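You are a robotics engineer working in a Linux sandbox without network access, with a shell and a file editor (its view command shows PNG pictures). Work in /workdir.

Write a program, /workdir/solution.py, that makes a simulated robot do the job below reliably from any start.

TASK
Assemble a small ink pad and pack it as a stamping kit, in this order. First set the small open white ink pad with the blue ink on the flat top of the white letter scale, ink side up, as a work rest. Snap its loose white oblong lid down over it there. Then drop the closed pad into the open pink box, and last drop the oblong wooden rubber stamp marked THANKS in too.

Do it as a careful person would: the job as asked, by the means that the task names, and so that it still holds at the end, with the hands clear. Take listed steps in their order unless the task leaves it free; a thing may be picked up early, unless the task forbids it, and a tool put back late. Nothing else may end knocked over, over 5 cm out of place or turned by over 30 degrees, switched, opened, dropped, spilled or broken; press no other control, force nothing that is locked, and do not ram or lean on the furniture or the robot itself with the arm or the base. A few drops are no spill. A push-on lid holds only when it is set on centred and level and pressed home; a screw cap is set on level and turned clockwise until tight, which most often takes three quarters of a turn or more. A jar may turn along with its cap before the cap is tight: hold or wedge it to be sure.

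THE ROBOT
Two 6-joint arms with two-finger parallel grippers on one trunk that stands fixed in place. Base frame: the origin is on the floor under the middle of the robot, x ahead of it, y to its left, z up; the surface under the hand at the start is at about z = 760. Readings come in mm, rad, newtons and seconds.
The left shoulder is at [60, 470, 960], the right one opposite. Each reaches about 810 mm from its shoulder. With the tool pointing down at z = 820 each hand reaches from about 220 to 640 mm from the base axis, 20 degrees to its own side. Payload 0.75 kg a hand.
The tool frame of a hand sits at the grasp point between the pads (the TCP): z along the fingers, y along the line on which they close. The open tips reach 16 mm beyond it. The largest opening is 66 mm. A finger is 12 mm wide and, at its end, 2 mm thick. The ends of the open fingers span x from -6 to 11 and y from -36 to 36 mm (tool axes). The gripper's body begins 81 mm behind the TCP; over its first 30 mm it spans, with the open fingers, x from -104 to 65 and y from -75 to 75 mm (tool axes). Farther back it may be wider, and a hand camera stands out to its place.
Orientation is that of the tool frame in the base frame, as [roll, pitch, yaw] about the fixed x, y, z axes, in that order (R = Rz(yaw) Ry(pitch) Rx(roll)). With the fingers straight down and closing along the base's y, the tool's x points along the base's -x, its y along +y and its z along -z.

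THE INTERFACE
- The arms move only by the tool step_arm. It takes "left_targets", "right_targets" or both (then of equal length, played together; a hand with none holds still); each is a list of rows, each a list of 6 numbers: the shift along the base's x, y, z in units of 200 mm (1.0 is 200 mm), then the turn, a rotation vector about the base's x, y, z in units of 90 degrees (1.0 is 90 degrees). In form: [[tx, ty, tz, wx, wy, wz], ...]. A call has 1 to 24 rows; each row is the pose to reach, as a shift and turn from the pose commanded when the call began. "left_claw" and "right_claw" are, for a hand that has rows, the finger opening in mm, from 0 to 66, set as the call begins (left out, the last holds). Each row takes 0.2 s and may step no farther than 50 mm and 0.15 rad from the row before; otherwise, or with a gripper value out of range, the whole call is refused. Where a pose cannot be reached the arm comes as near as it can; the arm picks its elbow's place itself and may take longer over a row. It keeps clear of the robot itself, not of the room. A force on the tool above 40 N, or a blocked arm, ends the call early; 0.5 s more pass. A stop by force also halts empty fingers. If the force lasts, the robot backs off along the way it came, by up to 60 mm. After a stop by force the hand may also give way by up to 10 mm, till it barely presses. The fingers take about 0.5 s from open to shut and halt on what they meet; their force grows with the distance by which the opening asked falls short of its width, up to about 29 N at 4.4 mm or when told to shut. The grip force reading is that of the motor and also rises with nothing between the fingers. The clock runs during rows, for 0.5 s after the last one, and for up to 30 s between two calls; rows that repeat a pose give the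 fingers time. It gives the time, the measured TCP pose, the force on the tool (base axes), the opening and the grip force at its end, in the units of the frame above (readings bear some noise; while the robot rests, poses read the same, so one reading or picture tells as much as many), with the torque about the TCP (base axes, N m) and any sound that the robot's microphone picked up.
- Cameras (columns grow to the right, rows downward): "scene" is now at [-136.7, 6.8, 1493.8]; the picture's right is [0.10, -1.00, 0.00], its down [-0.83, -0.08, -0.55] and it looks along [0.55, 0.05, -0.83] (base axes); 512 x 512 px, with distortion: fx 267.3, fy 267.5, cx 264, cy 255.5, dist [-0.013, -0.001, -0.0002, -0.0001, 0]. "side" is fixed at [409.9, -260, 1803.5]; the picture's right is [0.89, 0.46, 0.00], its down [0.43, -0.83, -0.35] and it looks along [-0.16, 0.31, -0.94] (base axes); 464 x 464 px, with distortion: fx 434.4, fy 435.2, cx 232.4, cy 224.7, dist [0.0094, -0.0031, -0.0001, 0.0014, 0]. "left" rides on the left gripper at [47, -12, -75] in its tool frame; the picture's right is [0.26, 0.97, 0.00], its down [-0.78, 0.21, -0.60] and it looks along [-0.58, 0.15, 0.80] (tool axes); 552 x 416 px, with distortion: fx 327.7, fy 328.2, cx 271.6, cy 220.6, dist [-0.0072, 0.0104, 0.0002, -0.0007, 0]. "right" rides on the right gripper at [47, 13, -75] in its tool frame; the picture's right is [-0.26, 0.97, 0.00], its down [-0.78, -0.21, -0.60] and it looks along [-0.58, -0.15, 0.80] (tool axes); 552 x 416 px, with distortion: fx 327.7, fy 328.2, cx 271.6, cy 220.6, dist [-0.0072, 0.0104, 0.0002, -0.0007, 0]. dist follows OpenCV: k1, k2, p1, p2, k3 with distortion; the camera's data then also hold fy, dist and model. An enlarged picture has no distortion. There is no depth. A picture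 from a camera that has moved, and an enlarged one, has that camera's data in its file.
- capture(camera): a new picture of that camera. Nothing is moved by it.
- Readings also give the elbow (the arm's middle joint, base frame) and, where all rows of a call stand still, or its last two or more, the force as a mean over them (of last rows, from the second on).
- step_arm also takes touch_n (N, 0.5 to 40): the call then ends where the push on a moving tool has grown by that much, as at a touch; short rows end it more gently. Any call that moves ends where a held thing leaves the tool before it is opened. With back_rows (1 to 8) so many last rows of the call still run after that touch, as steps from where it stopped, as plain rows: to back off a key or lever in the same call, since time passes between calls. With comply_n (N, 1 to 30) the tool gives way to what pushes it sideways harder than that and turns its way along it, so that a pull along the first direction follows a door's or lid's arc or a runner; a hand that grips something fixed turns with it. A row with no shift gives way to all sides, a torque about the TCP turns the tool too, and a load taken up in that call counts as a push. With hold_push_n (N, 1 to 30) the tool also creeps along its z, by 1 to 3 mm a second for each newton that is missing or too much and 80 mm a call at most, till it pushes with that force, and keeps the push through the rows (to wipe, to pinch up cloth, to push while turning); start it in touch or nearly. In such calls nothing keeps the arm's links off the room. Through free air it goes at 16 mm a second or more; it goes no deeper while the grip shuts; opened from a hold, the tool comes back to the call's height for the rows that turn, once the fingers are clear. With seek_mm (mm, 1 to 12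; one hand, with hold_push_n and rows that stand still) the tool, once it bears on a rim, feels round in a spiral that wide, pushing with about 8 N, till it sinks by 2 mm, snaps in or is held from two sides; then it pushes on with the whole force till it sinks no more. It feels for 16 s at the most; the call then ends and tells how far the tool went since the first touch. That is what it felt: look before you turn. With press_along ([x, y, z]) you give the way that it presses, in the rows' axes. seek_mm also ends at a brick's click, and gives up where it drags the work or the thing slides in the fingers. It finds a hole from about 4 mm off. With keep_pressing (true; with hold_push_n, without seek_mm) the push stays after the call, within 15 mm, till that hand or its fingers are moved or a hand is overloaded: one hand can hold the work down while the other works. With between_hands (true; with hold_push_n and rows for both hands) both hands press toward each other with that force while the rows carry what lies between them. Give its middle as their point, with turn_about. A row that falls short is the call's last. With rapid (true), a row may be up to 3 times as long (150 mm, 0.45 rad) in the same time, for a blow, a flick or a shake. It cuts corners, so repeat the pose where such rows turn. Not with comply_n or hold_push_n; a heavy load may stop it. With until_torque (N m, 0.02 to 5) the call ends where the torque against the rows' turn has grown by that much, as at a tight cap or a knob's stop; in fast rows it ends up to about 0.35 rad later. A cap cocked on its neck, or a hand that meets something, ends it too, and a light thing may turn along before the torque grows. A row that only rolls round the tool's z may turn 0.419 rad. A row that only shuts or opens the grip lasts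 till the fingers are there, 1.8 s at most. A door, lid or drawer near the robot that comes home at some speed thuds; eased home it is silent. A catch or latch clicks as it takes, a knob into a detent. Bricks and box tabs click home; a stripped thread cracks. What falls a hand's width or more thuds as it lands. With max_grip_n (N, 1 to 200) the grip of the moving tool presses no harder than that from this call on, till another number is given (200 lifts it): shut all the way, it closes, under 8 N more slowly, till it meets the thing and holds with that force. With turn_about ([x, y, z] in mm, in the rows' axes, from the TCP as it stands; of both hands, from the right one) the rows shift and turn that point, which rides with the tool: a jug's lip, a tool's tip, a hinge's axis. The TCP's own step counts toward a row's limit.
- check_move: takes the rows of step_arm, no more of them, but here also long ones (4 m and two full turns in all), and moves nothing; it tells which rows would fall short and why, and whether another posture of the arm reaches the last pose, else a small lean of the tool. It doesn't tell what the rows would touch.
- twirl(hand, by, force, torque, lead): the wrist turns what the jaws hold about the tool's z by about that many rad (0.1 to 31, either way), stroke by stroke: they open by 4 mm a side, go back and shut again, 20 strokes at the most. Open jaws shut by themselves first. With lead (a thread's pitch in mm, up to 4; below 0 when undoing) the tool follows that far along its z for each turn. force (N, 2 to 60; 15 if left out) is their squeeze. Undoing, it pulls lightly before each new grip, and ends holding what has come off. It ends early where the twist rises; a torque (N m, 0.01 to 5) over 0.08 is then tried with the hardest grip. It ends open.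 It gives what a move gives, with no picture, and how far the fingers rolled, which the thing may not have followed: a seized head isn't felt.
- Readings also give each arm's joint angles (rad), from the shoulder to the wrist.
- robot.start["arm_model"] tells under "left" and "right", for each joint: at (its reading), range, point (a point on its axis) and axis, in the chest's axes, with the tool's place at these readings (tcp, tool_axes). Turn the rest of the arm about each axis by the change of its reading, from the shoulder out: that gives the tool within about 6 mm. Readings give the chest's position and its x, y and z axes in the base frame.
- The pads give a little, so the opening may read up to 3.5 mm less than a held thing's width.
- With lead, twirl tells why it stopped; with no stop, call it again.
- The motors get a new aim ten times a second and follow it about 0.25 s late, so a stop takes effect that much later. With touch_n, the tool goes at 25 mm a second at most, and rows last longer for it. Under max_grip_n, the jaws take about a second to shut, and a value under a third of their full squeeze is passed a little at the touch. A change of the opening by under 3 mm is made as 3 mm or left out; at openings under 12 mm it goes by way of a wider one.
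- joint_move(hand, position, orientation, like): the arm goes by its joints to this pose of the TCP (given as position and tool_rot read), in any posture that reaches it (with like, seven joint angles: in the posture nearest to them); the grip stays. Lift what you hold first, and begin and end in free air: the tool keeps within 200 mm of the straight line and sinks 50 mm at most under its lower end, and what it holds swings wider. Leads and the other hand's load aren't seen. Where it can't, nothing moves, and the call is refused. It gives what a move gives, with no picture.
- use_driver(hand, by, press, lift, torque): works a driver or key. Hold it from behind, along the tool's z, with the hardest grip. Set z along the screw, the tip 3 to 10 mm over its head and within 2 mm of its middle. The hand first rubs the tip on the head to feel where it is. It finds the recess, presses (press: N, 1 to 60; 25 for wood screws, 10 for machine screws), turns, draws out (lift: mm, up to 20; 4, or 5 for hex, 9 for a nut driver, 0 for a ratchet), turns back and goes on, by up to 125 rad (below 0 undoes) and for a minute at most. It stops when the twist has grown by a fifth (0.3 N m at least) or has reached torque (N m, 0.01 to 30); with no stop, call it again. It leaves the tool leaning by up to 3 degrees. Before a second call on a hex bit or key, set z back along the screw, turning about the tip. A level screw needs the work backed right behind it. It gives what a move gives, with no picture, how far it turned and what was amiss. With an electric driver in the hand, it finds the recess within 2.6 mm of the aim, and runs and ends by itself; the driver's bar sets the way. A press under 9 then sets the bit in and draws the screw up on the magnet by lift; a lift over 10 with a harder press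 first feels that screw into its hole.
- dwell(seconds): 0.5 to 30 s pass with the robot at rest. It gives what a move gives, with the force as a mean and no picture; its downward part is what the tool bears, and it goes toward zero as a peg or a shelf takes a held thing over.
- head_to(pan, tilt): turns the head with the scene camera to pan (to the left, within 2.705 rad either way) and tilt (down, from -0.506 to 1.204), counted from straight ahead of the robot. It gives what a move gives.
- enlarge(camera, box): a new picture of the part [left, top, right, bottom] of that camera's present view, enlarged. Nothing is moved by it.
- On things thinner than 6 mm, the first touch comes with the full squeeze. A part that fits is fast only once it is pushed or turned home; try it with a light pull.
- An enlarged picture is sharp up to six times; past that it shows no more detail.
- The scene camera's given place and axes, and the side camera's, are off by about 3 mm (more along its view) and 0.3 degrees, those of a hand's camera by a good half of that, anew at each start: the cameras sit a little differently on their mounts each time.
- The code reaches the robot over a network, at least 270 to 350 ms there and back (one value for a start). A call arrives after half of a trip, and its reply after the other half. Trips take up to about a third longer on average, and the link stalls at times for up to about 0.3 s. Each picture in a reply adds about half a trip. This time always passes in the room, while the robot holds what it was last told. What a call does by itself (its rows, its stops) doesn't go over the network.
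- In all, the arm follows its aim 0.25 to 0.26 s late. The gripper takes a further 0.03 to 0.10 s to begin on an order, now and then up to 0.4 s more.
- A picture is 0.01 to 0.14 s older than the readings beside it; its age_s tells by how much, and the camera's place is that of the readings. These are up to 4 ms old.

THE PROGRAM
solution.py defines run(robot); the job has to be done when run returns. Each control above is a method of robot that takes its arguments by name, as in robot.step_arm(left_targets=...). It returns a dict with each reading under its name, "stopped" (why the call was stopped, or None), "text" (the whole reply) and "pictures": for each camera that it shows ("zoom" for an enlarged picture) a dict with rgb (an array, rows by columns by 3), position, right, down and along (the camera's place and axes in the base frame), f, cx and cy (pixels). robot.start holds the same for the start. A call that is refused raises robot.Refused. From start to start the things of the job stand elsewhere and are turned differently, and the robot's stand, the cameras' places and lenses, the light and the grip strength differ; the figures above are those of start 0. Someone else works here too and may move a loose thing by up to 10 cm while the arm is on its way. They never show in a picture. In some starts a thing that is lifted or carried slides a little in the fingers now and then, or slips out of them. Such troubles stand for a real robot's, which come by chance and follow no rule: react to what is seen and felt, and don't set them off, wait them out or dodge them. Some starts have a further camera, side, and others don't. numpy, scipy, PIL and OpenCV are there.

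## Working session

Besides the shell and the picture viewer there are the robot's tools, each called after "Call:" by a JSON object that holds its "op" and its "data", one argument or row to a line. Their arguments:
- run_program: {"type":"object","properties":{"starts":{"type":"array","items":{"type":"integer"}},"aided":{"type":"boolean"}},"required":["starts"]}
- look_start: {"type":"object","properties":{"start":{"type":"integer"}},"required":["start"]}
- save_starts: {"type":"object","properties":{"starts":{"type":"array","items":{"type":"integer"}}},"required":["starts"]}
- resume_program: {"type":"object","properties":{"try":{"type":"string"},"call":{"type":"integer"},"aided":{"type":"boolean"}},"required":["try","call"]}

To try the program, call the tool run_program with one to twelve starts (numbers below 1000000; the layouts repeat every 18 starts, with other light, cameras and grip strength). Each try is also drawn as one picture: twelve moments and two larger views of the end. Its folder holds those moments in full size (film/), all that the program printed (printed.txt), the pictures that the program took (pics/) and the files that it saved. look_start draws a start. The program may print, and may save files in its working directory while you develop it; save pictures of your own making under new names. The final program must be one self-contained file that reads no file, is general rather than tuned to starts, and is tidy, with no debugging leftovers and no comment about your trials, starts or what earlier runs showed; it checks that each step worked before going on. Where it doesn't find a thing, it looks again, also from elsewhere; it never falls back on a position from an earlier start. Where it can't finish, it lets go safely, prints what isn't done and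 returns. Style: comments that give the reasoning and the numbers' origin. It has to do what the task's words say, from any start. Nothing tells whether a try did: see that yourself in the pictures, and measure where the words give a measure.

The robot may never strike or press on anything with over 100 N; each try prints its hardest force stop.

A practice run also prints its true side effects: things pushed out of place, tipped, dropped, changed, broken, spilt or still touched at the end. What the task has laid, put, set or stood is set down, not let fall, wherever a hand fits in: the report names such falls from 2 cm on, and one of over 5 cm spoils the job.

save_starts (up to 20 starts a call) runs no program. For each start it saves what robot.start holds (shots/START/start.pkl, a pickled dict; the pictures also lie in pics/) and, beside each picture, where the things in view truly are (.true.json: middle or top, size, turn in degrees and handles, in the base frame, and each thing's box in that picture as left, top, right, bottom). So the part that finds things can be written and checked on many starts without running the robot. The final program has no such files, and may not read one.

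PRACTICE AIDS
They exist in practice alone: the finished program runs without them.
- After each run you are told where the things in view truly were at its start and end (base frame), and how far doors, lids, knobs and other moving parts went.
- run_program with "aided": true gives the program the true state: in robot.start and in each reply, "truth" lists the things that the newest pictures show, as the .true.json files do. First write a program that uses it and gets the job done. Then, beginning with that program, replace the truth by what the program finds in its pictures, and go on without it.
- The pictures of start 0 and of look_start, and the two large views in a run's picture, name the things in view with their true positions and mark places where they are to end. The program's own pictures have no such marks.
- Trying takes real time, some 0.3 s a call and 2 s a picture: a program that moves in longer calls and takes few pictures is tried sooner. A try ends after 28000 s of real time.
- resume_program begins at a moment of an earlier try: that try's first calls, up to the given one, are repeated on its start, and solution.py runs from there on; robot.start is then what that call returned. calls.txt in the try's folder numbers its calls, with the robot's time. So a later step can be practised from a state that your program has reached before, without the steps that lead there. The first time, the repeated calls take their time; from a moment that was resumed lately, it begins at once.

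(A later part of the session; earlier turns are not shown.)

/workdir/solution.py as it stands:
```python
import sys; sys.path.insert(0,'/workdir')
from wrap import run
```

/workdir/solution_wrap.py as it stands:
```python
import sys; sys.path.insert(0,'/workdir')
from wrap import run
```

```bash
cd /workdir && cat src/e_job.py; cat rep.py lg.sh build.py
```

```text
# ---------------------------------------------------------------------------
# The job goes in rounds: clear the hands, look at the table, do the next
# step. So each step is checked before the next, and a setback costs a round.
# ---------------------------------------------------------------------------

class Job:
    def __init__(self, robot):
        self.robot, self.bench = robot, Bench()
        self.sounds = []
        self.arms = [Arm(robot, side, self.sounds) for side in ("left", "right")]
        self.covered = False                     # whether the lid has been on the pad since the ink was last seen
        # Where the lid is aimed, in mm along and across the pad; it slips over the ink from 2.5 mm off.
        self.aims = itertools.cycle([(0, 0), (0, 0), (0, 2), (0, -2), (2, 0), (-2, 0)])
        self.packed, self.relayed = [], []
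        self.misses = 0                          # rounds in a row in which a thing that is due did not show

    # Looking and listening

    def popped(self):
        """Whether the lid has been heard to come off since it last snapped on."""
        return self.sounds[-1:] == ["pop"]

    def find(self, thing, picture, z, give=None, expected=(), models=None):
        for model in models or thing.models:
            poses = list(filter(self.bench.in_front, model.find(picture, z, give, expected)))
            if poses:
                thing.model = model
                return poses
        return []

    def glance(self, thing, guess):
        """Look closely with the head at where the thing is thought to be."""
        guess = self.bench.resting(thing, guess)
        picture = photograph(self.robot, "scene", self.bench.view, thing.around(guess, 25))
        fits = self.find(thing, picture, guess[2, 3], FLAT, [guess])
        if fits:
            self.bench.sighted(thing, fits[0])
        return bool(fits)

    def survey(self, thing):
        """Look with the head: where the thing was, then over the whole table in three parts."""
        if thing.pose is not None and self.glance(thing, thing.pose):
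            return True
        for y in sorted((0, 330, -330), key=lambda y: 0 if thing.pose is None else abs(y - thing.pose[1, 3])):
            picture = photograph(self.robot, "scene", self.bench.view, outline(420, 440, TABLE_Z, middle=(410, y)))
            if any(self.glance(thing, guess) for guess in self.find(thing, picture, TABLE_Z, FLAT)):
                return True
        return False

    def search(self, thing):
        """Look with the hands: closely where the thing was, then from above, also behind and into the box."""
        bench, thing.surveyed = self.bench, False
        arm, goal = (None, None) if thing.pose is None or thing.tips is None else self.first_grip(thing, thing)
        if arm:
            arm.fingers(OPEN)
            self.hover(arm, goal, 70, within=6)
            if self.look(arm, thing):
                return True
            bench.failed.append(goal)
        # From 230 mm up, the fingers leave the table in view from 25 mm behind to 110 mm ahead of them.
        places = [(x + 33 * self.misses, y) for x in (230, 330, 430) for y in (130, -130, 420, -420)]
        places += [] if bench.box.pose is None else [bench.box.pose[:2, 3] - (50, 0)]
        likely = next((known.pose[:2, 3] for known in (thing, bench.box) if known.pose is not None), (400, 0))
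        for x, y in sorted(places, key=lambda place: np.hypot(*np.add(place, (50, 0)) - likely)):
            arm, goal = self.arms[int(y < 0)], lying(x, y, TABLE_Z + 230, 0) @ DOWN
            if arm.stretch(goal) < REACH and arm.at_ease(goal):
                self.travel(arm, goal, within=10)
                for points in (None, outline(150, 300, TABLE_Z, middle=(x + 50, y))):
                    for pose in self.find(thing, arm.picture(points), TABLE_Z, LEVEL):
                        thing.pose = bench.resting(thing, thing.like(pose, thing.pose))
                        return True
        return False

    def take_stock(self):
        """Find all that is not packed yet; returns the things that do not show."""
        bench, pad, lid = self.bench, self.bench.pad, self.bench.lid
        bench.view = photograph(self.robot, "scene")
        if bench.tools.pose is None:
            rows = bench.tools.model.guesses(bench.view, TABLE_Z)
            bench.tools.pose = next((row for row in rows if bench.in_front(shifted(row, (-60, 0, 0)))), None)
        missing = [thing for thing in (bench.box, bench.scale) if not self.survey(thing)]
        if bench.closed.pose is not None and (self.popped() or (bench.closed not in self.packed and self.survey(pad))):
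            bench.unshut()
            self.packed.clear()
        inky = bench.closed.pose is None and self.survey(pad)
        top = lid if bench.closed.pose is None else bench.closed
        missing += [thing for thing in (top, bench.stamp) if thing not in self.packed and not self.survey(thing)]
        # The hands search only once the head has placed all that it can, and for the stamp only when it is due.
        missing = [thing for thing in missing
                   if (thing is bench.stamp and top not in self.packed) or not self.search(thing)]
        if inky:
            self.covered = False
        elif top is lid and bench.on_pad(lid.pose):          # snapped or not: lifting the lid will tell
            pad.pose, self.covered = lying(*lid.pose[:2, 3], pad.pose[2, 3], yaw_of(lid.pose)), True
        elif top is lid and self.search(pad):
            self.covered = False
        elif top is lid and self.covered and lid not in missing and not self.popped():
            bench.shut(lid.pose)                 # the ink has gone along with the lid
        elif top is lid:
            missing.append(pad)
        return missing

    def look(self, arm, thing, models=None):
        """Find a near thing with the hand's camera; lying level at a known height, it shows where the hand truly is."""
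        askew = []
        # Against the floor or the box its patch may be lost, so the second look tries places all round.
        for points, shifts in ((thing.around(thing.pose, 20), [0]), (None, [0, -12, 12])):
            picture, expected = arm.picture(points), [shifted(thing.pose, (x, y, 0)) for x in shifts for y in shifts]
            for seen in self.find(thing, picture, thing.pose[2, 3], None, expected, models):
                if apart(seen, thing.pose) < 150 and tilt_of(seen) < 40 * DEG and seen[2, 3] > TABLE_Z - 15:
                    seen = thing.like(seen, thing.pose)
                    for pose in [thing.pose] * thing.surveyed + [self.bench.resting(thing, seen)]:
                        if arm.calibrate(pose @ inverse(seen) @ arm.pose):
                            thing.pose, thing.surveyed = pose, False
                            return True
                    askew.append(seen)
        if askew:                                # it leans on something, unless a level pose fits about as well
            model = thing.model
            least = model.fit(picture, askew[0], model.give)[1] - 0.1
            level = [thing.like(pose, thing.pose) for pose in model.find(picture, thing.pose[2, 3], LEVEL, [thing.pose])
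                     if apart(pose, askew[0]) < 30 and model.fit(picture, pose, LEVEL)[1] > least]
            thing.pose, thing.surveyed = (level + askew)[0], False
        return bool(askew)

    def check_grip(self, arm):
        """See how the thing sits in the fingers now: it may have slid down or swung between them."""
        thing, held = arm.held, arm.pose @ arm.grip
        if not arm.holding():
            raise Setback(f"the {thing.name} is not in the fingers")
        tips = arm.pose @ inverse(DOWN)
        guesses = [shifted(tips @ leaning(0, swing, 0) @ inverse(tips) @ held, (0, 0, -slide))
                   for slide in (0, 3, 6, 9, -3) for swing in (0, -14, 14)]
        fits = thing.model.find(arm.picture(thing.around(held, 14)), held[2, 3], None, guesses)
        if fits:
            arm.grip = inverse(arm.pose) @ thing.like(fits[0], held)

    # Handling

    def travel(self, arm, goal, margin=20.0, within=3.0):
        """Keep the margin from all on the table, but carry things no higher than need be; the other hand makes way."""
        for other in self.arms:
            if other is not arm and apart(other.pose, self.parking(other)) > 50:
                self.park(other)
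        body = self.bench.body(arm, arm.opening)
        poses = [arm.pose_at(joints) for joints in arm.path(goal)]
        heights = np.array([pose[2, 3] for pose in poses])
        clear = heights + margin - [self.bench.headroom(pose, body, margin, [arm.held]) for pose in poses]
        levels = np.maximum(maximum_filter1d(clear, 3), heights.min() if arm.held else heights)
        arm.move(goal, within, [shifted(pose, (0, 0, lift)) for pose, lift in zip(poses, levels - heights)])

    def hover(self, arm, goal, back, margin=20.0, within=3.0):
        """Stand back from a tool pose along the fingers, so that the camera sees what lies there."""
        pose = goal @ frame((back / 4, 0, -back))
        short = margin - self.bench.headroom(pose, self.bench.body(arm, arm.opening), margin, [arm.held])
        self.travel(arm, shifted(pose, (0, 0, max(0, short))), margin, within)

    def approach(self, arm, base, plan, back):
        """Bring the held thing over the scale or the box, and follow if that has been moved meanwhile."""
        for _ in range(3):
            expected = base.pose
            self.hover(arm, self.planned(plan(arm)), back, within=6)
            self.survey(base)
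            if apart(base.pose, expected) < 10:
                return
        raise Setback(f"the {base.name} keeps moving")

    @staticmethod
    def parking(arm):
        """High and to the side, out of the head's view of the work."""
        return lying(280, 420 * arm.sign, TABLE_Z + 270, 0) @ DOWN

    def park(self, arm):
        if arm.pose[2, 3] < TABLE_Z + 200:
            self.travel(arm, self.parking(arm), within=30)
        if not arm.parked:
            arm.jump(self.parking(arm))

    @staticmethod
    def planned(goal):
        if goal is None:
            raise Setback("no hand gets to the place")
        return goal

    def take(self, arm, thing):
        """Close in on the thing in two stages, looking at each; start over if it has been moved."""
        arm.fingers(OPEN)
        for _ in range(4):
            planned = thing.pose
            grip = inverse(self.planned(self.bench.plan_grip(arm, thing))) @ planned
            for back, margin, within in ((70, 20, 6), (20, 4, 2)):
                self.hover(arm, thing.pose @ inverse(grip), back, margin, within)
                arm.check_mount()
                if not self.look(arm, thing):
                    raise Setback(f"the {thing.name} is not where it was")
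                if np.any(np.abs(difference(thing.pose, planned)) > np.repeat([12, 10 * DEG], 3)):
                    break
            else:
                break
        else:
            raise Setback(f"the {thing.name} keeps moving")
        goal = thing.pose @ inverse(grip)
        arm.move(goal @ frame((0, 0, -thing.size[2] + thing.tips - 3)), within=2)
        short = arm.lower(goal, (4, 0))
        if short > 1.5 and arm.lower(goal, [-min(short, 4)]) > 5:
            raise Setback(f"a finger landed on something beside the {thing.name}")
        arm.held, arm.grip = thing, inverse(arm.pose) @ thing.pose
        arm.fingers(0, thing.squeeze)
        if not arm.holding():
            raise Setback(f"the fingers missed the {thing.name}")

    def let_go(self, arm, opening):
        thing, arm.held = arm.held, None
        thing.pose, thing.surveyed = self.bench.resting(thing, arm.pose @ arm.grip), False
        arm.fingers(opening)

    def put_down(self, arm, goal):
        """Set the held thing down gently; the tool stays about 1.5 mm above its aim."""
        place = self.bench.resting(arm.held, goal @ arm.grip)
        self.travel(arm, shifted(goal, (0, 0, 20)))
        self.check_grip(arm)
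        arm.lower(place @ inverse(arm.grip), (5, -1.5))
        self.let_go(arm, OPEN)

    def by_distance(self, thing):
        return sorted(self.arms, key=lambda arm: np.hypot(*(arm.shoulder - thing.pose[:3, 3])[:2]))

    def first_grip(self, thing, toward):
        """An arm that gets at the thing, if possible the one nearer to where it is to go, and its grip."""
        for arm in self.by_distance(toward):
            goal = self.bench.plan_grip(arm, thing)
            if goal is not None:
                return arm, goal
        return None, None

    def draw_out(self, thing):
        """Where no grip fits, put the fingertips on top of the thing and draw it into the open."""
        bench = self.bench
        arm = next((arm for arm in self.by_distance(thing) if bench.plan_touch(arm, thing) is not None), self.arms[0])
        arm.fingers(OPEN)
        self.hover(arm, self.planned(bench.plan_touch(arm, thing)), 70, within=6)
        arm.check_mount()
        if not self.look(arm, thing):
            raise Setback(f"the {thing.name} is not where it was")
        if self.first_grip(thing, thing)[0] is None:
            goal, way = self.planned(bench.plan_touch(arm, thing)), self.planned(bench.plan_drag(self.arms, thing))
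            arm.fingers(NARROW)
            self.travel(arm, shifted(goal, (0, 0, 15)), margin=4, within=2)
            # Aimed 5 mm too low, the soft arm presses with 4 to 15 N; sideways it then trails by some 15 mm.
            way *= 1 + 15 / np.linalg.norm(way)
            arm.follow(arm.path(*(shifted(goal, way * part - (0, 0, 5)) for part in np.linspace(-0.2, 1, 13).clip(0))))
            thing.pose = bench.resting(thing, shifted(thing.pose, difference(arm.pose, goal)[:3]))
            arm.move(shifted(arm.pose, (0, 0, 25)), within=10)

    def turn_over(self, arm):
        """Let the held thing tip over between the open fingers; returns whether the grip allowed that."""
        goal = self.bench.plan_turn(arm)
        if goal is not None:
            self.travel(arm, goal)
            self.let_go(arm, 66)
        return goal is not None

    def fetch(self, thing, toward, plan):
        """Take the thing; returns the hand if there is a plan for it, else lays it down to be better taken."""
        bench = self.bench
        arm, goal = self.first_grip(thing, toward)
        if arm is None:
            bench.ease()
            if self.first_grip(thing, toward)[0] is None:
                self.draw_out(thing)
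            arm, goal = self.first_grip(thing, toward)
        if arm is None:
            raise Setback(f"no hand gets at the {thing.name}")
        try:
            self.take(arm, thing)
        except Setback:
            bench.failed.append(goal)
            raise
        if not bench.to_turn(thing) and plan(arm) is not None:
            return arm
        if bench.to_turn(thing) and self.turn_over(arm):
            return None
        place = bench.plan_handover(arm, self.by_distance(toward)[0])
        if place is None or self.relayed.count(thing) > 1:
            bench.ease()
        self.relayed.append(thing)
        self.put_down(arm, self.planned(place))
        return None

    def put_back(self, arm):
        """Set the held thing down where it came from, else on a bare spot, else right below the hand."""
        bench = self.bench
        goal = bench.plan_set(arm, bench.resting(arm.held, arm.held.pose), [bench.pad] if self.covered else [])
        if goal is None:
            goal = bench.plan_handover(arm, arm)
        if goal is None:
            bench.ease()
            goal = bench.plan_set(arm, bench.resting(arm.held, arm.pose @ arm.grip))
        self.put_down(arm, self.planned(goal))

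    def clear_hands(self):
        """Put back whatever is still held, and park."""
        for arm in self.arms:
            if arm.held:
                arm.note(self.robot.dwell(seconds=0.5))
                if arm.holding():
                    self.put_back(arm)
                else:
                    self.bench.fell(arm.held)
                    self.let_go(arm, OPEN)
        for arm in sorted(self.arms, key=lambda arm: arm.pose[2, 3]):
            self.park(arm)

    # The steps

    def rest_pad(self, arm):
        self.approach(arm, self.bench.scale, self.bench.plan_rest, 20)
        self.put_down(arm, self.planned(self.bench.plan_rest(arm)))

    def snap_lid(self, arm):
        bench, pad = self.bench, self.bench.pad
        self.glance(pad, pad.pose)
        # With the seat at this place in the tool's frame, the camera sees the ink past lid and fingers.
        aside = self.planned(bench.plan_seat(arm)) @ frame(arm.grip[:3, 3] - (16, 62 * arm.sign, 52))
        snapped = False
        for tries in range(4):
            self.travel(arm, aside, margin=12)
            self.check_grip(arm)
            if not self.look(arm, pad, [Felt()]):
                break
            self.covered = False
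            if tries == 3 or not bench.on_scale(pad) or bench.plan_seat(arm, slack=5) is None:
                raise Setback("the lid does not go on")
            snapped = self.seat_lid(arm)
        if not snapped or self.popped():
            bench.fell(pad)
            raise Setback("the ink pad is not where it was")
        # No ink is left on the scale: the pad has come up with the lid, so the snap holds.
        bench.shut(bench.lid.like(pad.pose, arm.pose @ arm.grip))
        arm.held, arm.grip = bench.closed, arm.grip @ frame((0, 0, -SEATED))
        self.put_down(arm, self.planned(bench.plan_set(arm, bench.closed.pose)))

    def seat_lid(self, arm):
        """Lower the lid over the ink and, if it gets down to the base, press it home; returns whether it snapped."""
        seat = self.bench.pad.pose @ frame((*next(self.aims), SEATED))
        seat = self.bench.pad.like(seat, arm.pose @ arm.grip)
        arm.move(shifted(seat, (0, 0, 20)) @ inverse(arm.grip))
        self.check_grip(arm)
        arm.move(shifted(seat, (0, 0, 12)) @ inverse(arm.grip), within=0.8)
        # The lid rests 1.7 mm above its seat on the base, 7 mm above it on the ink.
        self.covered = arm.lower(seat @ inverse(arm.grip), (5, 1)) < 4.4
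        return self.covered and arm.press((7, 14, 21, 28))

    def pack(self, arm):
        bench, box, thing = self.bench, self.bench.box, arm.held
        self.approach(arm, box, bench.plan_release, 130)
        if thing is bench.closed and (self.popped() or self.glance(bench.pad, thing.pose)):
            raise Setback("the lid has come off")
        if not (self.look(arm, box, [Rim()]) or box.surveyed):
            raise Setback("the box is not under the hand")
        self.check_grip(arm)
        goal = self.planned(bench.plan_release(arm))
        above = max(0, TABLE_Z + box.size[2] + 12 - (goal @ arm.grip)[2, 3])
        self.travel(arm, shifted(goal, (0, 0, above)), margin=8, within=2)
        if arm.lower(goal, above * np.array([0.75, 0.5, 0.25, 0])) > 10:
            raise Setback("the hand does not get into the box")
        self.let_go(arm, thing.size[1] + 6)
        self.hover(arm, arm.pose, 90, within=10)
        arm.fingers(OPEN)
        if self.look(arm, thing) and bench.in_box(thing):
            self.packed.append(thing)

    def left_to_do(self):
        bench, shut = self.bench, self.bench.closed.pose is not None and not self.popped()
        steps = [("set the ink pad on the scale", shut or (bench.on_scale(bench.pad) and not bench.to_turn(bench.pad)),
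                  (bench.pad, bench.scale, bench.plan_rest, self.rest_pad)),
                 ("snap the lid on", shut, (bench.lid, bench.pad, bench.plan_seat, self.snap_lid)),
                 ("drop the closed pad into the box", bench.closed in self.packed,
                  (bench.closed, bench.box, bench.plan_release, self.pack)),
                 ("drop the stamp into the box", bench.stamp in self.packed,
                  (bench.stamp, bench.box, bench.plan_release, self.pack))]
        return {words: step for words, done, step in steps if not done}

    def work(self):
        """One round: see how things stand and do the first step that is left."""
        bench, lid, missing = self.bench, self.bench.lid, self.take_stock()
        self.packed += [thing for thing in (bench.closed, bench.stamp)
                        if thing not in self.packed and bench.in_box(thing)]
        for thing, base, plan, step in self.left_to_do().values():
            if thing in missing or base in missing or bench.box.pose is None:
                self.misses += 1
                raise Setback("not to be seen: " + ", ".join(thing.name for thing in missing))
            self.misses = 0
            if (self.covered and bench.on_pad(lid.pose)) or (thing is bench.pad and bench.blocks_pan(lid.pose)):
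                thing, plan = lid, lambda arm: None                  # the lid goes aside first
            arm = self.fetch(thing, base, plan)
            if arm:
                step(arm)
            return

    def attempt(self, action):
        """Returns whether the action went through. Whatever stops it, the hands must still be cleared afterwards."""
        try:
            action()
        except Exception as setback:
            print(f"{type(setback).__name__}: {setback}")
            return False
        return True


def run(robot):
    job = Job(robot)
    robot.head_to(pan=0, tilt=0.95)              # the table's working part in the middle of the picture
    for _ in range(20):                          # six rounds do if nothing goes wrong
        if job.left_to_do() and job.misses < 4 and job.attempt(job.clear_hands):
            job.attempt(job.work)
    for _ in range(3):
        if job.attempt(job.clear_hands):
            break
    print("Not done: " + "; ".join(job.left_to_do()) if job.left_to_do() else "Done.")
"rep.py RUN: compact view of recovery events"
import sys,re
for r in sys.argv[1:]:
    print('==',r); last=None
    for l in open(f'runs/{r}/log.txt'):
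        if re.search('INJECT|PRINT|DRAW|plan_drag|SEARCH|PUT_BACK|STOPPED|Trace|look.*False|UNSEEN',l) or (last and re.search(r' look |TAKE',l)):
            last=re.search('INJECT|DRAW|plan_drag|SEARCH',l) or (last and 'TAKE' in l)
            l=re.sub(r'err .* sh ','sh ',l); l=re.sub(r' +',' ',l.strip()).replace('.0,',',').replace('.0 ',' ').replace('[ ','[')
            print(l[:150])
#!/bin/bash
# lg.sh run pattern-from [n]
sed -n "/$2/,\$p" runs/$1/log.txt | grep -v "glance.*True\|fingers\|  move" | sed 's/\.0 t0\.0//; s/  */ /g; s/\[ /[/g' | cut -c1-210 | head -${3:-30}
import glob,sys
src=''.join(open(f).read() for f in sorted(glob.glob('/workdir/src/*.py')))
open('/workdir/main.py','w').write(src)
if 'final' in sys.argv: open('/workdir/solution.py','w').write(src)
```

```bash
cd /workdir && ls flips.json drops.json 2>&1; python3 build.py && cp solution_wrap.py solution.py && awk 'length>120' main.py | wc -l
```

```text
ls: cannot access 'flips.json': No such file or directory
ls: cannot access 'drops.json': No such file or directory
0
```

Call:
{"op": "run_program", "data": {
  "starts": [131,149,146,150,151,152],
  "aided": true
}}

```text
start 131: the program ran to its end; ended at 370 s after 189 calls; force stops 0; side effects: none; picture: runs/038_start131/film.png
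truly, at the start (base frame, mm): blue dye ink pad middle [378.0, 326.0, 767.0], turned 90.0 degrees; letter scale pan top [388.0, 170.0, 778.0], turned -90.0 degrees; gift box top [353.0, -64.0, 764.0], turned 175.0 degrees; wooden stamp middle [254.0, -243.0, 772.0], turned -172.0 degrees; gift box middle [353.0, -64.0, 808.0], turned 175.0 degrees; letter scale tare button middle [284.0, 115.0, 779.0], slid to -0.0 (shut 0.0, open 2.0); letter scale middle [370.0, 170.0, 769.0], turned -90.0 degrees; blue dye pad lid middle [460.0, 40.0, 766.0], turned -90.0 degrees; pink dye pad lid middle [589.0, -207.0, 778.0], turned -66.0 degrees; pink dye ink pad middle [589.0, -207.0, 773.0], turned -66.0 degrees; orange card flap middle [635.0, -75.0, 768.0], turned to -0.0 degrees (shut 0.0, open 178.0)
truly, at the end (base frame, mm): blue dye ink pad middle [373.0, -64.0, 771.0], turned -6.0 degrees; letter scale pan top [388.0, 170.0, 778.0], turned -90.0 degrees; gift box top [353.0, -64.0, 764.0], turned 175.0 degrees; wooden stamp middle [328.0, -61.0, 776.0], turned -94.0 degrees; letter scale middle [370.0, 170.0, 769.0], turned -90.0 degrees; yellow blending tool middle [560.0, -355.0, 796.0], turned -90.0 degrees; clear top plate middle [382.0, 672.0, 761.0], turned -92.0 degrees; peach card blank front middle [610.0, 465.0, 764.0], turned to 2.4 degrees (shut 0.0, open 178.0); peach card blank middle [610.0, 465.0, 760.0], turned -92.0 degrees; pink blending tool middle [630.0, -355.0, 796.0], turned -90.0 degrees; gift box middle [353.0, -64.0, 808.0], turned 175.0 degrees
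truly, parts that move: letter scale tare button slides from 0 (shut) to 2 (open) mm: -0 at the start, -0 to -0 on the way, -0 at the end; orange card flap turns from 0 (shut) to 178 (open) degrees: -0 at the start, -0 to -0 on the way, -0 at the end; peach card blank front turns from 0 (shut) to 178 (open) degrees: 2.4 at the start, 2.4 to 2.4 on the way, 2.4 at the end; leaf folder flap turns from 0 (shut) to 178 (open) degrees: -0 at the start, -0 to -0 on the way, -0 at the end; flower folder flap turns from 0 (shut) to 178 (open) degrees: -0 at the start, -0 to -0 on the way, -0 at the end; dragonfly greeting card front turns from 0 (shut) to 178 (open) degrees: -0 at the start, -0 to -0 on the way, -0 at the end
189 Done.

start 149: the program ran to its end; ended at 370 s after 194 calls; force stops 0; side effects: none; picture: runs/038_start149/film.png
truly, at the start (base frame, mm): blue dye ink pad middle [378.0, 326.0, 767.0], turned 90.0 degrees; letter scale pan top [388.0, 170.0, 778.0], turned -90.0 degrees; gift box top [353.0, -64.0, 764.0], turned 175.0 degrees; wooden stamp middle [254.0, -243.0, 772.0], turned -172.0 degrees; gift box middle [353.0, -64.0, 808.0], turned 175.0 degrees; letter scale tare button middle [284.0, 115.0, 779.0], slid to -0.0 (shut 0.0, open 2.0); letter scale middle [370.0, 170.0, 769.0], turned -90.0 degrees; blue dye pad lid middle [460.0, 40.0, 766.0], turned -90.0 degrees
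truly, at the end (base frame, mm): blue dye ink pad middle [340.0, -84.0, 771.0], turned 84.0 degrees; letter scale pan top [388.0, 170.0, 778.0], turned -90.0 degrees; gift box top [353.0, -64.0, 764.0], turned 175.0 degrees; wooden stamp middle [352.0, -44.0, 776.0], turned 173.0 degrees; letter scale middle [370.0, 170.0, 769.0], turned -90.0 degrees; yellow blending tool middle [560.0, -355.0, 796.0], turned -90.0 degrees; clear top plate middle [382.0, 672.0, 761.0], turned -92.0 degrees; letter scale tare button middle [284.0, 115.0, 779.0], slid to -0.0 (shut 0.0, open 2.0); peach card blank front middle [610.0, 465.0, 764.0], turned to 2.4 degrees (shut 0.0, open 178.0); peach card blank middle [610.0, 465.0, 760.0], turned -92.0 degrees; blue dye pad lid middle [340.0, -84.0, 776.0], turned -96.0 degrees; pink blending tool middle [630.0, -355.0, 796.0], turned -90.0 degrees; gift box middle [353.0, -64.0, 808.0], turned 175.0 degrees
truly, parts that move: letter scale tare button slides from 0 (shut) to 2 (open) mm: -0 at the start, -0 to -0 on the way, -0 at the end; peach card blank front turns from 0 (shut) to 178 (open) degrees: 2.4 at the start, 2.4 to 2.4 on the way, 2.4 at the end; leaf folder flap turns from 0 (shut) to 178 (open) degrees: -0 at the start, -0 to -0 on the way, -0 at the end; flower folder flap turns from 0 (shut) to 178 (open) degrees: -0 at the start, -0 to -0 on the way, -0 at the end; dragonfly greeting card front turns from 0 (shut) to 178 (open) degrees: -0 at the start, -0 to -0 on the way, -0 at the end; orange card flap turns from 0 (shut) to 178 (open) degrees: -0 at the start, -0 to -0 on the way, -0 at the end
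29 Setback: the left hand stopped in row 11 (left hand): the held thing left the tool; the commanded pose is now the measured one
194 Done.

start 146: the program ran to its end; ended at 513 s after 249 calls; force stops 0; side effects: none; picture: runs/038_start146/film.png
truly, at the start (base frame, mm): blue dye ink pad middle [271.0, 340.0, 767.0], turned 51.0 degrees; letter scale pan top [388.0, 170.0, 778.0], turned -90.0 degrees; gift box top [407.0, -111.0, 764.0], turned 93.0 degrees; wooden stamp middle [316.0, -297.0, 772.0], turned -44.0 degrees; gift box middle [407.0, -111.0, 808.0], turned 93.0 degrees; letter scale middle [370.0, 170.0, 769.0], turned -90.0 degrees; blue dye pad lid middle [460.0, 40.0, 766.0], turned -90.0 degrees
truly, at the end (base frame, mm): blue dye ink pad middle [407.0, -134.0, 771.0], turned -89.0 degrees; letter scale pan top [388.0, 170.0, 778.0], turned -90.0 degrees; gift box top [407.0, -111.0, 764.0], turned 93.0 degrees; wooden stamp middle [420.0, -92.0, 776.0], turned 3.0 degrees; yellow blending tool middle [560.0, -355.0, 796.0], turned -90.0 degrees; letter scale middle [370.0, 170.0, 769.0], turned -90.0 degrees; clear top plate middle [382.0, 672.0, 761.0], turned -92.0 degrees; blue dye pad lid middle [407.0, -134.0, 776.0], turned 90.0 degrees; gift box middle [407.0, -111.0, 808.0], turned 93.0 degrees; peach card blank front middle [610.0, 465.0, 764.0], turned to 2.4 degrees (shut 0.0, open 178.0); peach card blank middle [610.0, 465.0, 760.0], turned -92.0 degrees; pink blending tool middle [630.0, -355.0, 796.0], turned -90.0 degrees
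truly, parts that move: peach card blank front turns from 0 (shut) to 178 (open) degrees: 2.4 at the start, 2.4 to 2.4 on the way, 2.4 at the end; letter scale tare button slides from 0 (shut) to 2 (open) mm: -0 at the start, -0 to -0 on the way, -0 at the end; leaf folder flap turns from 0 (shut) to 178 (open) degrees: -0 at the start, -0 to -0 on the way, -0 at the end; flower folder flap turns from 0 (shut) to 178 (open) degrees: -0 at the start, -0 to -0 on the way, -0 at the end; dragonfly greeting card front turns from 0 (shut) to 178 (open) degrees: -0 at the start, -0 to -0 on the way, -0 at the end; orange card flap turns from 0 (shut) to 178 (open) degrees: -0 at the start, -0 to -0 on the way, -0 at the end
249 Done.

start 150: the program ran to its end; ended at 519 s after 254 calls; force stops 0; side effects: none; picture: runs/038_start150/film.png
truly, at the start (base frame, mm): blue dye ink pad middle [413.0, 441.0, 767.0], turned -110.0 degrees; letter scale pan top [388.0, 170.0, 778.0], turned -90.0 degrees; gift box top [328.0, -99.0, 764.0], turned 82.0 degrees; wooden stamp middle [346.0, -316.0, 772.0], turned -121.0 degrees; gift box middle [328.0, -99.0, 808.0], turned 82.0 degrees; letter scale tare button middle [284.0, 115.0, 779.0], slid to -0.0 (shut 0.0, open 2.0); letter scale middle [370.0, 170.0, 769.0], turned -90.0 degrees; blue dye pad lid middle [460.0, 40.0, 766.0], turned -90.0 degrees; pink dye pad lid middle [589.0, -207.0, 778.0], turned -66.0 degrees; pink dye ink pad middle [589.0, -207.0, 773.0], turned -66.0 degrees; coral dye pad lid middle [606.0, -244.0, 778.0], turned -66.0 degrees; coral dye ink pad middle [606.0, -244.0, 773.0], turned -66.0 degrees; yellow blending tool middle [560.0, -355.0, 796.0], turned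 -90.0 degrees; orange card flap middle [635.0, -75.0, 768.0], turned to -0.0 degrees (shut 0.0, open 178.0); orange greeting card middle [677.0, -88.0, 767.0], turned -111.0 degrees; leaf folder flap middle [657.0, 239.0, 769.0], turned to -0.0 degrees (shut 0.0, open 178.0)
truly, at the end (base frame, mm): blue dye ink pad middle [349.0, -104.0, 771.0], turned -6.0 degrees; letter scale pan top [388.0, 170.0, 778.0], turned -90.0 degrees; gift box top [328.0, -99.0, 764.0], turned 82.0 degrees; wooden stamp middle [303.0, -99.0, 776.0], turned -98.0 degrees; letter scale middle [370.0, 170.0, 769.0], turned -90.0 degrees; yellow blending tool middle [560.0, -355.0, 796.0], turned -90.0 degrees; clear top plate middle [382.0, 672.0, 761.0], turned -92.0 degrees; letter scale tare button middle [284.0, 115.0, 779.0], slid to -0.0 (shut 0.0, open 2.0); gift box middle [328.0, -99.0, 808.0], turned 82.0 degrees; blue dye pad lid middle [349.0, -104.0, 776.0], turned -6.0 degrees; pink blending tool middle [630.0, -355.0, 796.0], turned -90.0 degrees; peach card blank front middle [610.0, 465.0, 764.0], turned to 2.4 degrees (shut 0.0, open 178.0); peach card blank middle [610.0, 465.0, 760.0], turned -92.0 degrees
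truly, parts that move: letter scale tare button slides from 0 (shut) to 2 (open) mm: -0 at the start, -0 to -0 on the way, -0 at the end; orange card flap turns from 0 (shut) to 178 (open) degrees: -0 at the start, -0 to -0 on the way, -0 at the end; leaf folder flap turns from 0 (shut) to 178 (open) degrees: -0 at the start, -0 to -0 on the way, -0 at the end; peach card blank front turns from 0 (shut) to 178 (open) degrees: 2.4 at the start, 2.4 to 2.4 on the way, 2.4 at the end; top paper chest drawer slides from 0 (shut) to 495 (open) mm: 0 at the start, 0 to 0 on the way, 0 at the end; flower folder flap turns from 0 (shut) to 178 (open) degrees: -0 at the start, -0 to -0 on the way, -0 at the end; second paper chest drawer slides from 0 (shut) to 495 (open) mm: 0 at the start, 0 to 0 on the way, 0 at the end; dragonfly greeting card front turns from 0 (shut) to 178 (open) degrees: -0 at the start, -0 to -0 on the way, -0 at the end
134 Setback: no hand gets to the place
254 Done.

start 151: the program ran to its end; ended at 352 s after 170 calls; force stops 0; side effects: none; picture: runs/038_start151/film.png
truly, at the start (base frame, mm): blue dye ink pad middle [362.0, 439.0, 767.0], turned 171.0 degrees; letter scale pan top [388.0, 220.0, 778.0], turned -90.0 degrees; gift box top [376.0, -42.0, 764.0], turned -47.0 degrees; wooden stamp middle [336.0, -317.0, 772.0], turned -29.0 degrees; gift box middle [376.0, -42.0, 808.0], turned -47.0 degrees; letter scale tare button middle [284.0, 165.0, 779.0], slid to -0.0 (shut 0.0, open 2.0); blue dye pad lid middle [460.0, 90.0, 766.0], turned -90.0 degrees; letter scale middle [370.0, 220.0, 769.0], turned -90.0 degrees; pink dye pad lid middle [589.0, -157.0, 778.0], turned -66.0 degrees; pink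 dye ink pad middle [589.0, -157.0, 773.0], turned -66.0 degrees; coral dye pad lid middle [606.0, -194.0, 778.0], turned -66.0 degrees; orange card flap middle [635.0, -25.0, 768.0], turned to -0.0 degrees (shut 0.0, open 178.0); coral dye ink pad middle [606.0, -194.0, 773.0], turned -66.0 degrees
truly, at the end (base frame, mm): blue dye ink pad middle [389.0, -56.0, 771.0], turned -46.0 degrees; letter scale pan top [388.0, 220.0, 778.0], turned -90.0 degrees; gift box top [376.0, -42.0, 764.0], turned -47.0 degrees; wooden stamp middle [360.0, -27.0, 776.0], turned 44.0 degrees; letter scale middle [370.0, 220.0, 769.0], turned -90.0 degrees; letter scale tare button middle [284.0, 165.0, 779.0], slid to -0.0 (shut 0.0, open 2.0); yellow blending tool middle [560.0, -305.0, 796.0], turned -90.0 degrees; clear top plate middle [382.0, 722.0, 761.0], turned -92.0 degrees; blue cleaning cloth middle [358.0, -742.0, 761.0], its own corners [[251.0, -645.0, 761.0], [259.0, -843.0, 761.0], [458.0, -835.0, 761.0], [450.0, -638.0, 761.0]], 100% lying open; cream card panel middle [595.0, -535.0, 760.0], turned -87.0 degrees; peach card blank front middle [610.0, 515.0, 764.0], turned to 2.4 degrees (shut 0.0, open 178.0); peach card blank middle [610.0, 515.0, 760.0], turned -92.0 degrees
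truly, parts that move: letter scale tare button slides from 0 (shut) to 2 (open) mm: -0 at the start, -0 to -0 on the way, -0 at the end; orange card flap turns from 0 (shut) to 178 (open) degrees: -0 at the start, -0 to -0 on the way, -0 at the end; peach card blank front turns from 0 (shut) to 178 (open) degrees: 2.4 at the start, 2.4 to 2.4 on the way, 2.4 at the end; leaf folder flap turns from 0 (shut) to 178 (open) degrees: -0 at the start, -0 to -0 on the way, -0 at the end; flower folder flap turns from 0 (shut) to 178 (open) degrees: -0 at the start, -0 to -0 on the way, -0 at the end; top paper chest drawer slides from 0 (shut) to 495 (open) mm: 0 at the start, 0 to 0 on the way, 0 at the end; dragonfly greeting card front turns from 0 (shut) to 178 (open) degrees: -0 at the start, -0 to -0 on the way, -0 at the end; top tool chest drawer slides from 0 (shut) to 495 (open) mm: 0 at the start, 0 to 0 on the way, 0 at the end
132 Setback: the stamp is not where it was
170 Done.

start 152: the program ran to its end; ended at 306 s after 153 calls; force stops 0; side effects: none; picture: runs/038_start152/film.png
truly, at the start (base frame, mm): blue dye ink pad middle [441.0, 412.0, 767.0], turned -168.0 degrees; letter scale pan top [388.0, 170.0, 778.0], turned -90.0 degrees; gift box top [321.0, -55.0, 764.0], turned -94.0 degrees; wooden stamp middle [331.0, -362.0, 772.0], turned 61.0 degrees; gift box middle [321.0, -55.0, 808.0], turned -94.0 degrees; letter scale middle [370.0, 170.0, 769.0], turned -90.0 degrees; letter scale tare button middle [284.0, 115.0, 779.0], slid to -0.0 (shut 0.0, open 2.0); blue dye pad lid middle [460.0, 40.0, 766.0], turned -90.0 degrees; pink dye pad lid middle [589.0, -207.0, 778.0], turned -66.0 degrees; pink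 dye ink pad middle [589.0, -207.0, 773.0], turned -66.0 degrees; coral dye pad lid middle [606.0, -244.0, 778.0], turned -66.0 degrees; leaf folder flap middle [657.0, 239.0, 769.0], turned to -0.0 degrees (shut 0.0, open 178.0); coral dye ink pad middle [606.0, -244.0, 773.0], turned -66.0 degrees; leaf embossing folder middle [657.0, 239.0, 767.0], turned -59.0 degrees; yellow blending tool middle [560.0, -355.0, 796.0], turned -90.0 degrees; orange card flap middle [635.0, -75.0, 768.0], turned to -0.0 degrees (shut 0.0, open 178.0)
truly, at the end (base frame, mm): blue dye ink pad middle [320.0, -73.0, 771.0], turned -94.0 degrees; letter scale pan top [388.0, 170.0, 778.0], turned -90.0 degrees; gift box top [321.0, -55.0, 764.0], turned -94.0 degrees; wooden stamp middle [322.0, -31.0, 776.0], turned -5.0 degrees; yellow blending tool middle [560.0, -355.0, 796.0], turned -90.0 degrees; letter scale middle [370.0, 170.0, 769.0], turned -90.0 degrees; clear top plate middle [382.0, 672.0, 761.0], turned -92.0 degrees; letter scale tare button middle [284.0, 115.0, 779.0], slid to -0.0 (shut 0.0, open 2.0); pink blending tool middle [630.0, -355.0, 796.0], turned -90.0 degrees; peach card blank front middle [610.0, 465.0, 764.0], turned to 2.4 degrees (shut 0.0, open 178.0); peach card blank middle [610.0, 465.0, 760.0], turned -92.0 degrees; blue dye pad lid middle [320.0, -73.0, 776.0], turned -94.0 degrees; gift box middle [321.0, -55.0, 808.0], turned -94.0 degrees
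truly, parts that move: letter scale tare button slides from 0 (shut) to 2 (open) mm: -0 at the start, -0 to -0 on the way, -0 at the end; leaf folder flap turns from 0 (shut) to 178 (open) degrees: -0 at the start, -0 to -0 on the way, -0 at the end; orange card flap turns from 0 (shut) to 178 (open) degrees: -0 at the start, -0 to -0 on the way, -0 at the end; peach card blank front turns from 0 (shut) to 178 (open) degrees: 2.4 at the start, 2.4 to 2.4 on the way, 2.4 at the end; flower folder flap turns from 0 (shut) to 178 (open) degrees: -0 at the start, -0 to -0 on the way, -0 at the end; top paper chest drawer slides from 0 (shut) to 495 (open) mm: 0 at the start, 0 to 0 on the way, 0 at the end; dragonfly greeting card front turns from 0 (shut) to 178 (open) degrees: -0 at the start, -0 to -0 on the way, -0 at the end
153 Done.
```

```bash
cd /workdir; python3 rep.py 038_start131 038_start149 038_start146 038_start150 038_start151; grep -n "closed pad" runs/038_start131/log.txt | tail -5 | cut -c1-260; ./lg.sh 038_start150 "^\[11[0-9] " 30
```

```text
== 038_start131
[105 187s] look ink pad False 2 [386.1 172.8 778. ] y-42.2 t0 sh [0, 0.0] TRUE [357, 114.0] z811 y47 t0
[189 370s] PRINT Done.
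== 038_start149
[29 39s] STOPPED stopped in row 11 (left hand): the held thing left the tool; the commanded pose is now the measured one
[29 39s] PRINT Setback: the left hand stopped in row 11 (left hand): the held thing left the tool; the commanded pose is now the measured one
[40 53s] DRAW_OUT ink pad
[44 68s] look ink pad True 1 [381.5 279.9 760. ] y-7.8 t0 sh [0.93, 0.93] TRUE [390, 281.0] z760 y82 t0
[44 68s] plan_drag [10. 17.3 0. ]
[51 83s] TAKE left ink pad
[54 88s] look ink pad True 1 [398.7 309.1 760. ] y-8.1 t0 sh [1, 1.0] TRUE [408, 309.0] z760 y82 t0
[108 186s] look ink pad False 2 [381.5 170.9 778. ] y-42.8 t0 sh [0, 0.0] TRUE [360, 121.0] z820 y47 t0
[194 369s] PRINT Done.
== 038_start146
[65 119s] grip lid UNSEEN [2.9 -1.4 16.9] sh [1, 1.0] [318.7 19.6 782.7] y-80.3 t0.2 TRUE [329, 15.0] z784 y-171 t1
[135 264s] look ink pad False 2 [379.1 169.9 778. ] y-43 t0 sh [0, 0.0] TRUE [354, 117.0] z811 y47 t1
[249 513s] PRINT Done.
== 038_start150
[100 185s] look ink pad False 2 [395.5 173.8 778. ] y-41.7 t0 sh [0, 0.0] TRUE [354, 123.0] z809 y-132 t0
[134 249s] PRINT Setback: no hand gets to the place
[135 254s] PUT_BACK left
[254 519s] PRINT Done.
== 038_start151
[73 129s] look ink pad False 2 [386.4 220.2 778. ] y-37 t0 sh [0, 0.0] TRUE [355, 164.0] z813 y53 t0
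[132 261s] look stamp False 2 [337.4 -316.6 760. ] y-28.3 t0 sh [0, 0.0] TRUE [421, -298.0] z760 y-28 t0
[132 261s] PRINT Setback: the stamp is not where it was
[170 351s] PRINT Done.
88:[122 213s] TAKE left closed pad
91:[126 230s]  look closed pad True 1 [387.3 173.3 778. ] y-42.2 t0.0 err [-3.   7.3 -2.1][-2.   1.6  2. ] new [ 0.5  1.3 -2.7][-0.  -0.3  0. ] j5 1.06 sh [1.0, 1.0] TRUE [389.0, 169.0] z784.0 y-132.0 t0
93:[128 233s]  look closed pad True 1 [387.1 173.5 778. ] y-42.2 t0.0 err [-2.4  7.8 -1.5][-1.9  1.5  2.2] new [ 0. -0.  0.][ 0.  0. -0.] j5 0.97 sh [1.0, 1.0] TRUE [389.0, 169.0] z784.0 y-132.0 t0
102:[138 248s]  grip closed pad [ 0.2 -0.2 -0.8][ 0.2 -0.1 -0. ] [ 3.6 -0.2 18.5] sh [1.0, 1.0] [346.1  -4.5 916.7] y-97.1 t18.0 TRUE [343.0, -7.0] z911.0 y175.0 t18
108:[148 272s]  look closed pad True 1 [374.  -60.7 764. ] y-96.2 t0.0 err [ 2.2  7.5 -4. ][-1.1  2.5  1.1] new [ 0.4 -0.4 -3. ][ 0.2  0.2 -0. ] j5 1.05 sh [1.0, 1.0] TRUE [373.0, -64.0] z770.0 y174.0 t0
[117 212s] TAKE left closed pad
[121 229s] look closed pad True 1 [395.7 172.5 778. ] y-41.7 t0.0 err [10.3 8. -3. ][1.6 3. -1. ] new [-0.5 0.1 -2.4][-0.3 0.2 -0.2] j5 0.98 sh [1.0, 1.0] TRUE [388.0, 173.0] z784.0 y-131.0 t0
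[123 232s] look closed pad True 1 [394.8 173.2 778. ] y-41.8 t0.0 err [9.9 8.9 -2.8][1.6 2.9 -0.9] new [-0.1 0. 1.3][-0. -0.1 -0. ] j5 0.88 sh [1.0, 1.0] TRUE [388.0, 173.0] z784.0 y-131.0 t0
[126 237s] lower 2 [0.1 -1.3 1.7][-0.2 -0.2 0.2] F [0. -0. 5.]
[127 238s] lower 1 [0.5 -1.7 0.9][-0.4 -0.4 0.1] F [3. -3. 6.]
[128 240s] PACK left
[132 249s] glance ink pad False Felt None TRUE [327.0, -21.0] z893.0 y172.0 t25
[133 249s] look box True 1 [333.3 -102.6 760. ] y-8.4 t0.0 err [12.3 5.2 -7.6][2.9 1.3 -1.1] new [-2. -2.9 -0.6][-0. 0. -0.1] j5 0.75 sh [0.25] TRUE [328.0, -99.0] z760.0 y82.0 t0
[134 249s] grip closed pad [-0.7 -1. -2. ][-0.1 -0.6 -0.2] [4.5 -0.1 17.8] sh [1.0, 1.0] [333.8 -27.1 909.7] y-103.5 t25.4 TRUE [326.0, -19.0] z899.0 y172.0 t25
[134 249s] PRINT Setback: no hand gets to the place
[135 254s] PUT_BACK left
[135 254s] PUT_DOWN left 
[138 262s] grip closed pad [-0. -0. -0.][0. -0.1 0. ] [4.4 -0.1 17.8] sh [1.0, 1.0] [394.6 172.8 799.4] y-42.1 t0.3 TRUE [388.0, 176.0] z806.0 y-132.0 t0
[140 267s] lower 2 [-0.3 -0.1 -0.9][0.1 0.1 -0. ] F [-2. 1. 5.]
[145 283s] WORK
[153 283s] TAKE left closed pad
[157 300s] look closed pad True 1 [397.1 175.6 778. ] y-41.5 t0.0 err [10.4 8.2 -3. ][1.5 2.9 -0.9] new [0.9 2.9 -0.8][-0.2 0. 0.2] j5 0.99 sh [1.0, 1.0] TRUE [389.0, 176.0] z784.0 y-131.0 t0
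[159 304s] look closed pad True 1 [396.1 176.1 778. ] y-41.5 t0.0 err [10.2 9. -2.9][1.6 3. -0.8] new [0.1 -0. 1.2][0. 0.1 -0. ] j5 0.89 sh [1.0, 1.0] TRUE [389.0, 176.0] z784.0 y-131.0 t0
[162 308s] lower 2 [0.9 -1.3 2.4][-0.2 -0.2 0. ] F [1. -0. 5.]
[163 309s] lower 1 [0.7 -0.9 -0.8][-0.4 -0.4 0.2] F [1. -3. 6.]
[164 312s] PUT_DOWN left 
[167 324s] grip closed pad [-0.4 -0.4 -0.9][-0.1 -0.6 -0.1] [4.4 -0.1 17.2] sh [1.0, 1.0] [378.9 21.5 780. ] y-99.9 t0.5 TRUE [372.0, 20.0] z788.0 y170.0 t1
[169 329s] lower 2 [0.3 -0.8 -0.9][-0.3 0.1 0.2] F [-9. 15. 3.]
[175 350s] WORK
[183 350s] TAKE right closed pad
[189 380s] mount True [-0.3 -1.1 -4.7]
[190 380s] look closed pad True 1 [381.1 15.6 760. ] y-99.8 t0.0 err [10. -5.5 -3.3][-2.6 -0.8 1.4] new [10. -5.5 -3.3][-2.6 -0.8 1.4] j5 1.25 sh [1.0, 1.0] TRUE [374.0, 18.0] z766.0 y171.0 t0
[192 384s] look closed pad True 1 [380.8 16.8 760. ] y-99.7 t0.0 err [9.4 -5.3 -3.7][-2.3 -0.7 1.8] new [0. -0.1 -0.1][0.2 0.1 -0. ] j5 1.07 sh [1.0, 1.0] TRUE [374.0, 18.0] z766.0 y171.0 t0
[198 392s] lower 2 [-0.5 1.2 2.2][0.1 -0.1 0.2] F [-6. -8. 4.]
[199 394s] lower 1 [-2.1 -0.5 -3.2][-0. 0.2 0. ] F [4. 6. 5.]
```

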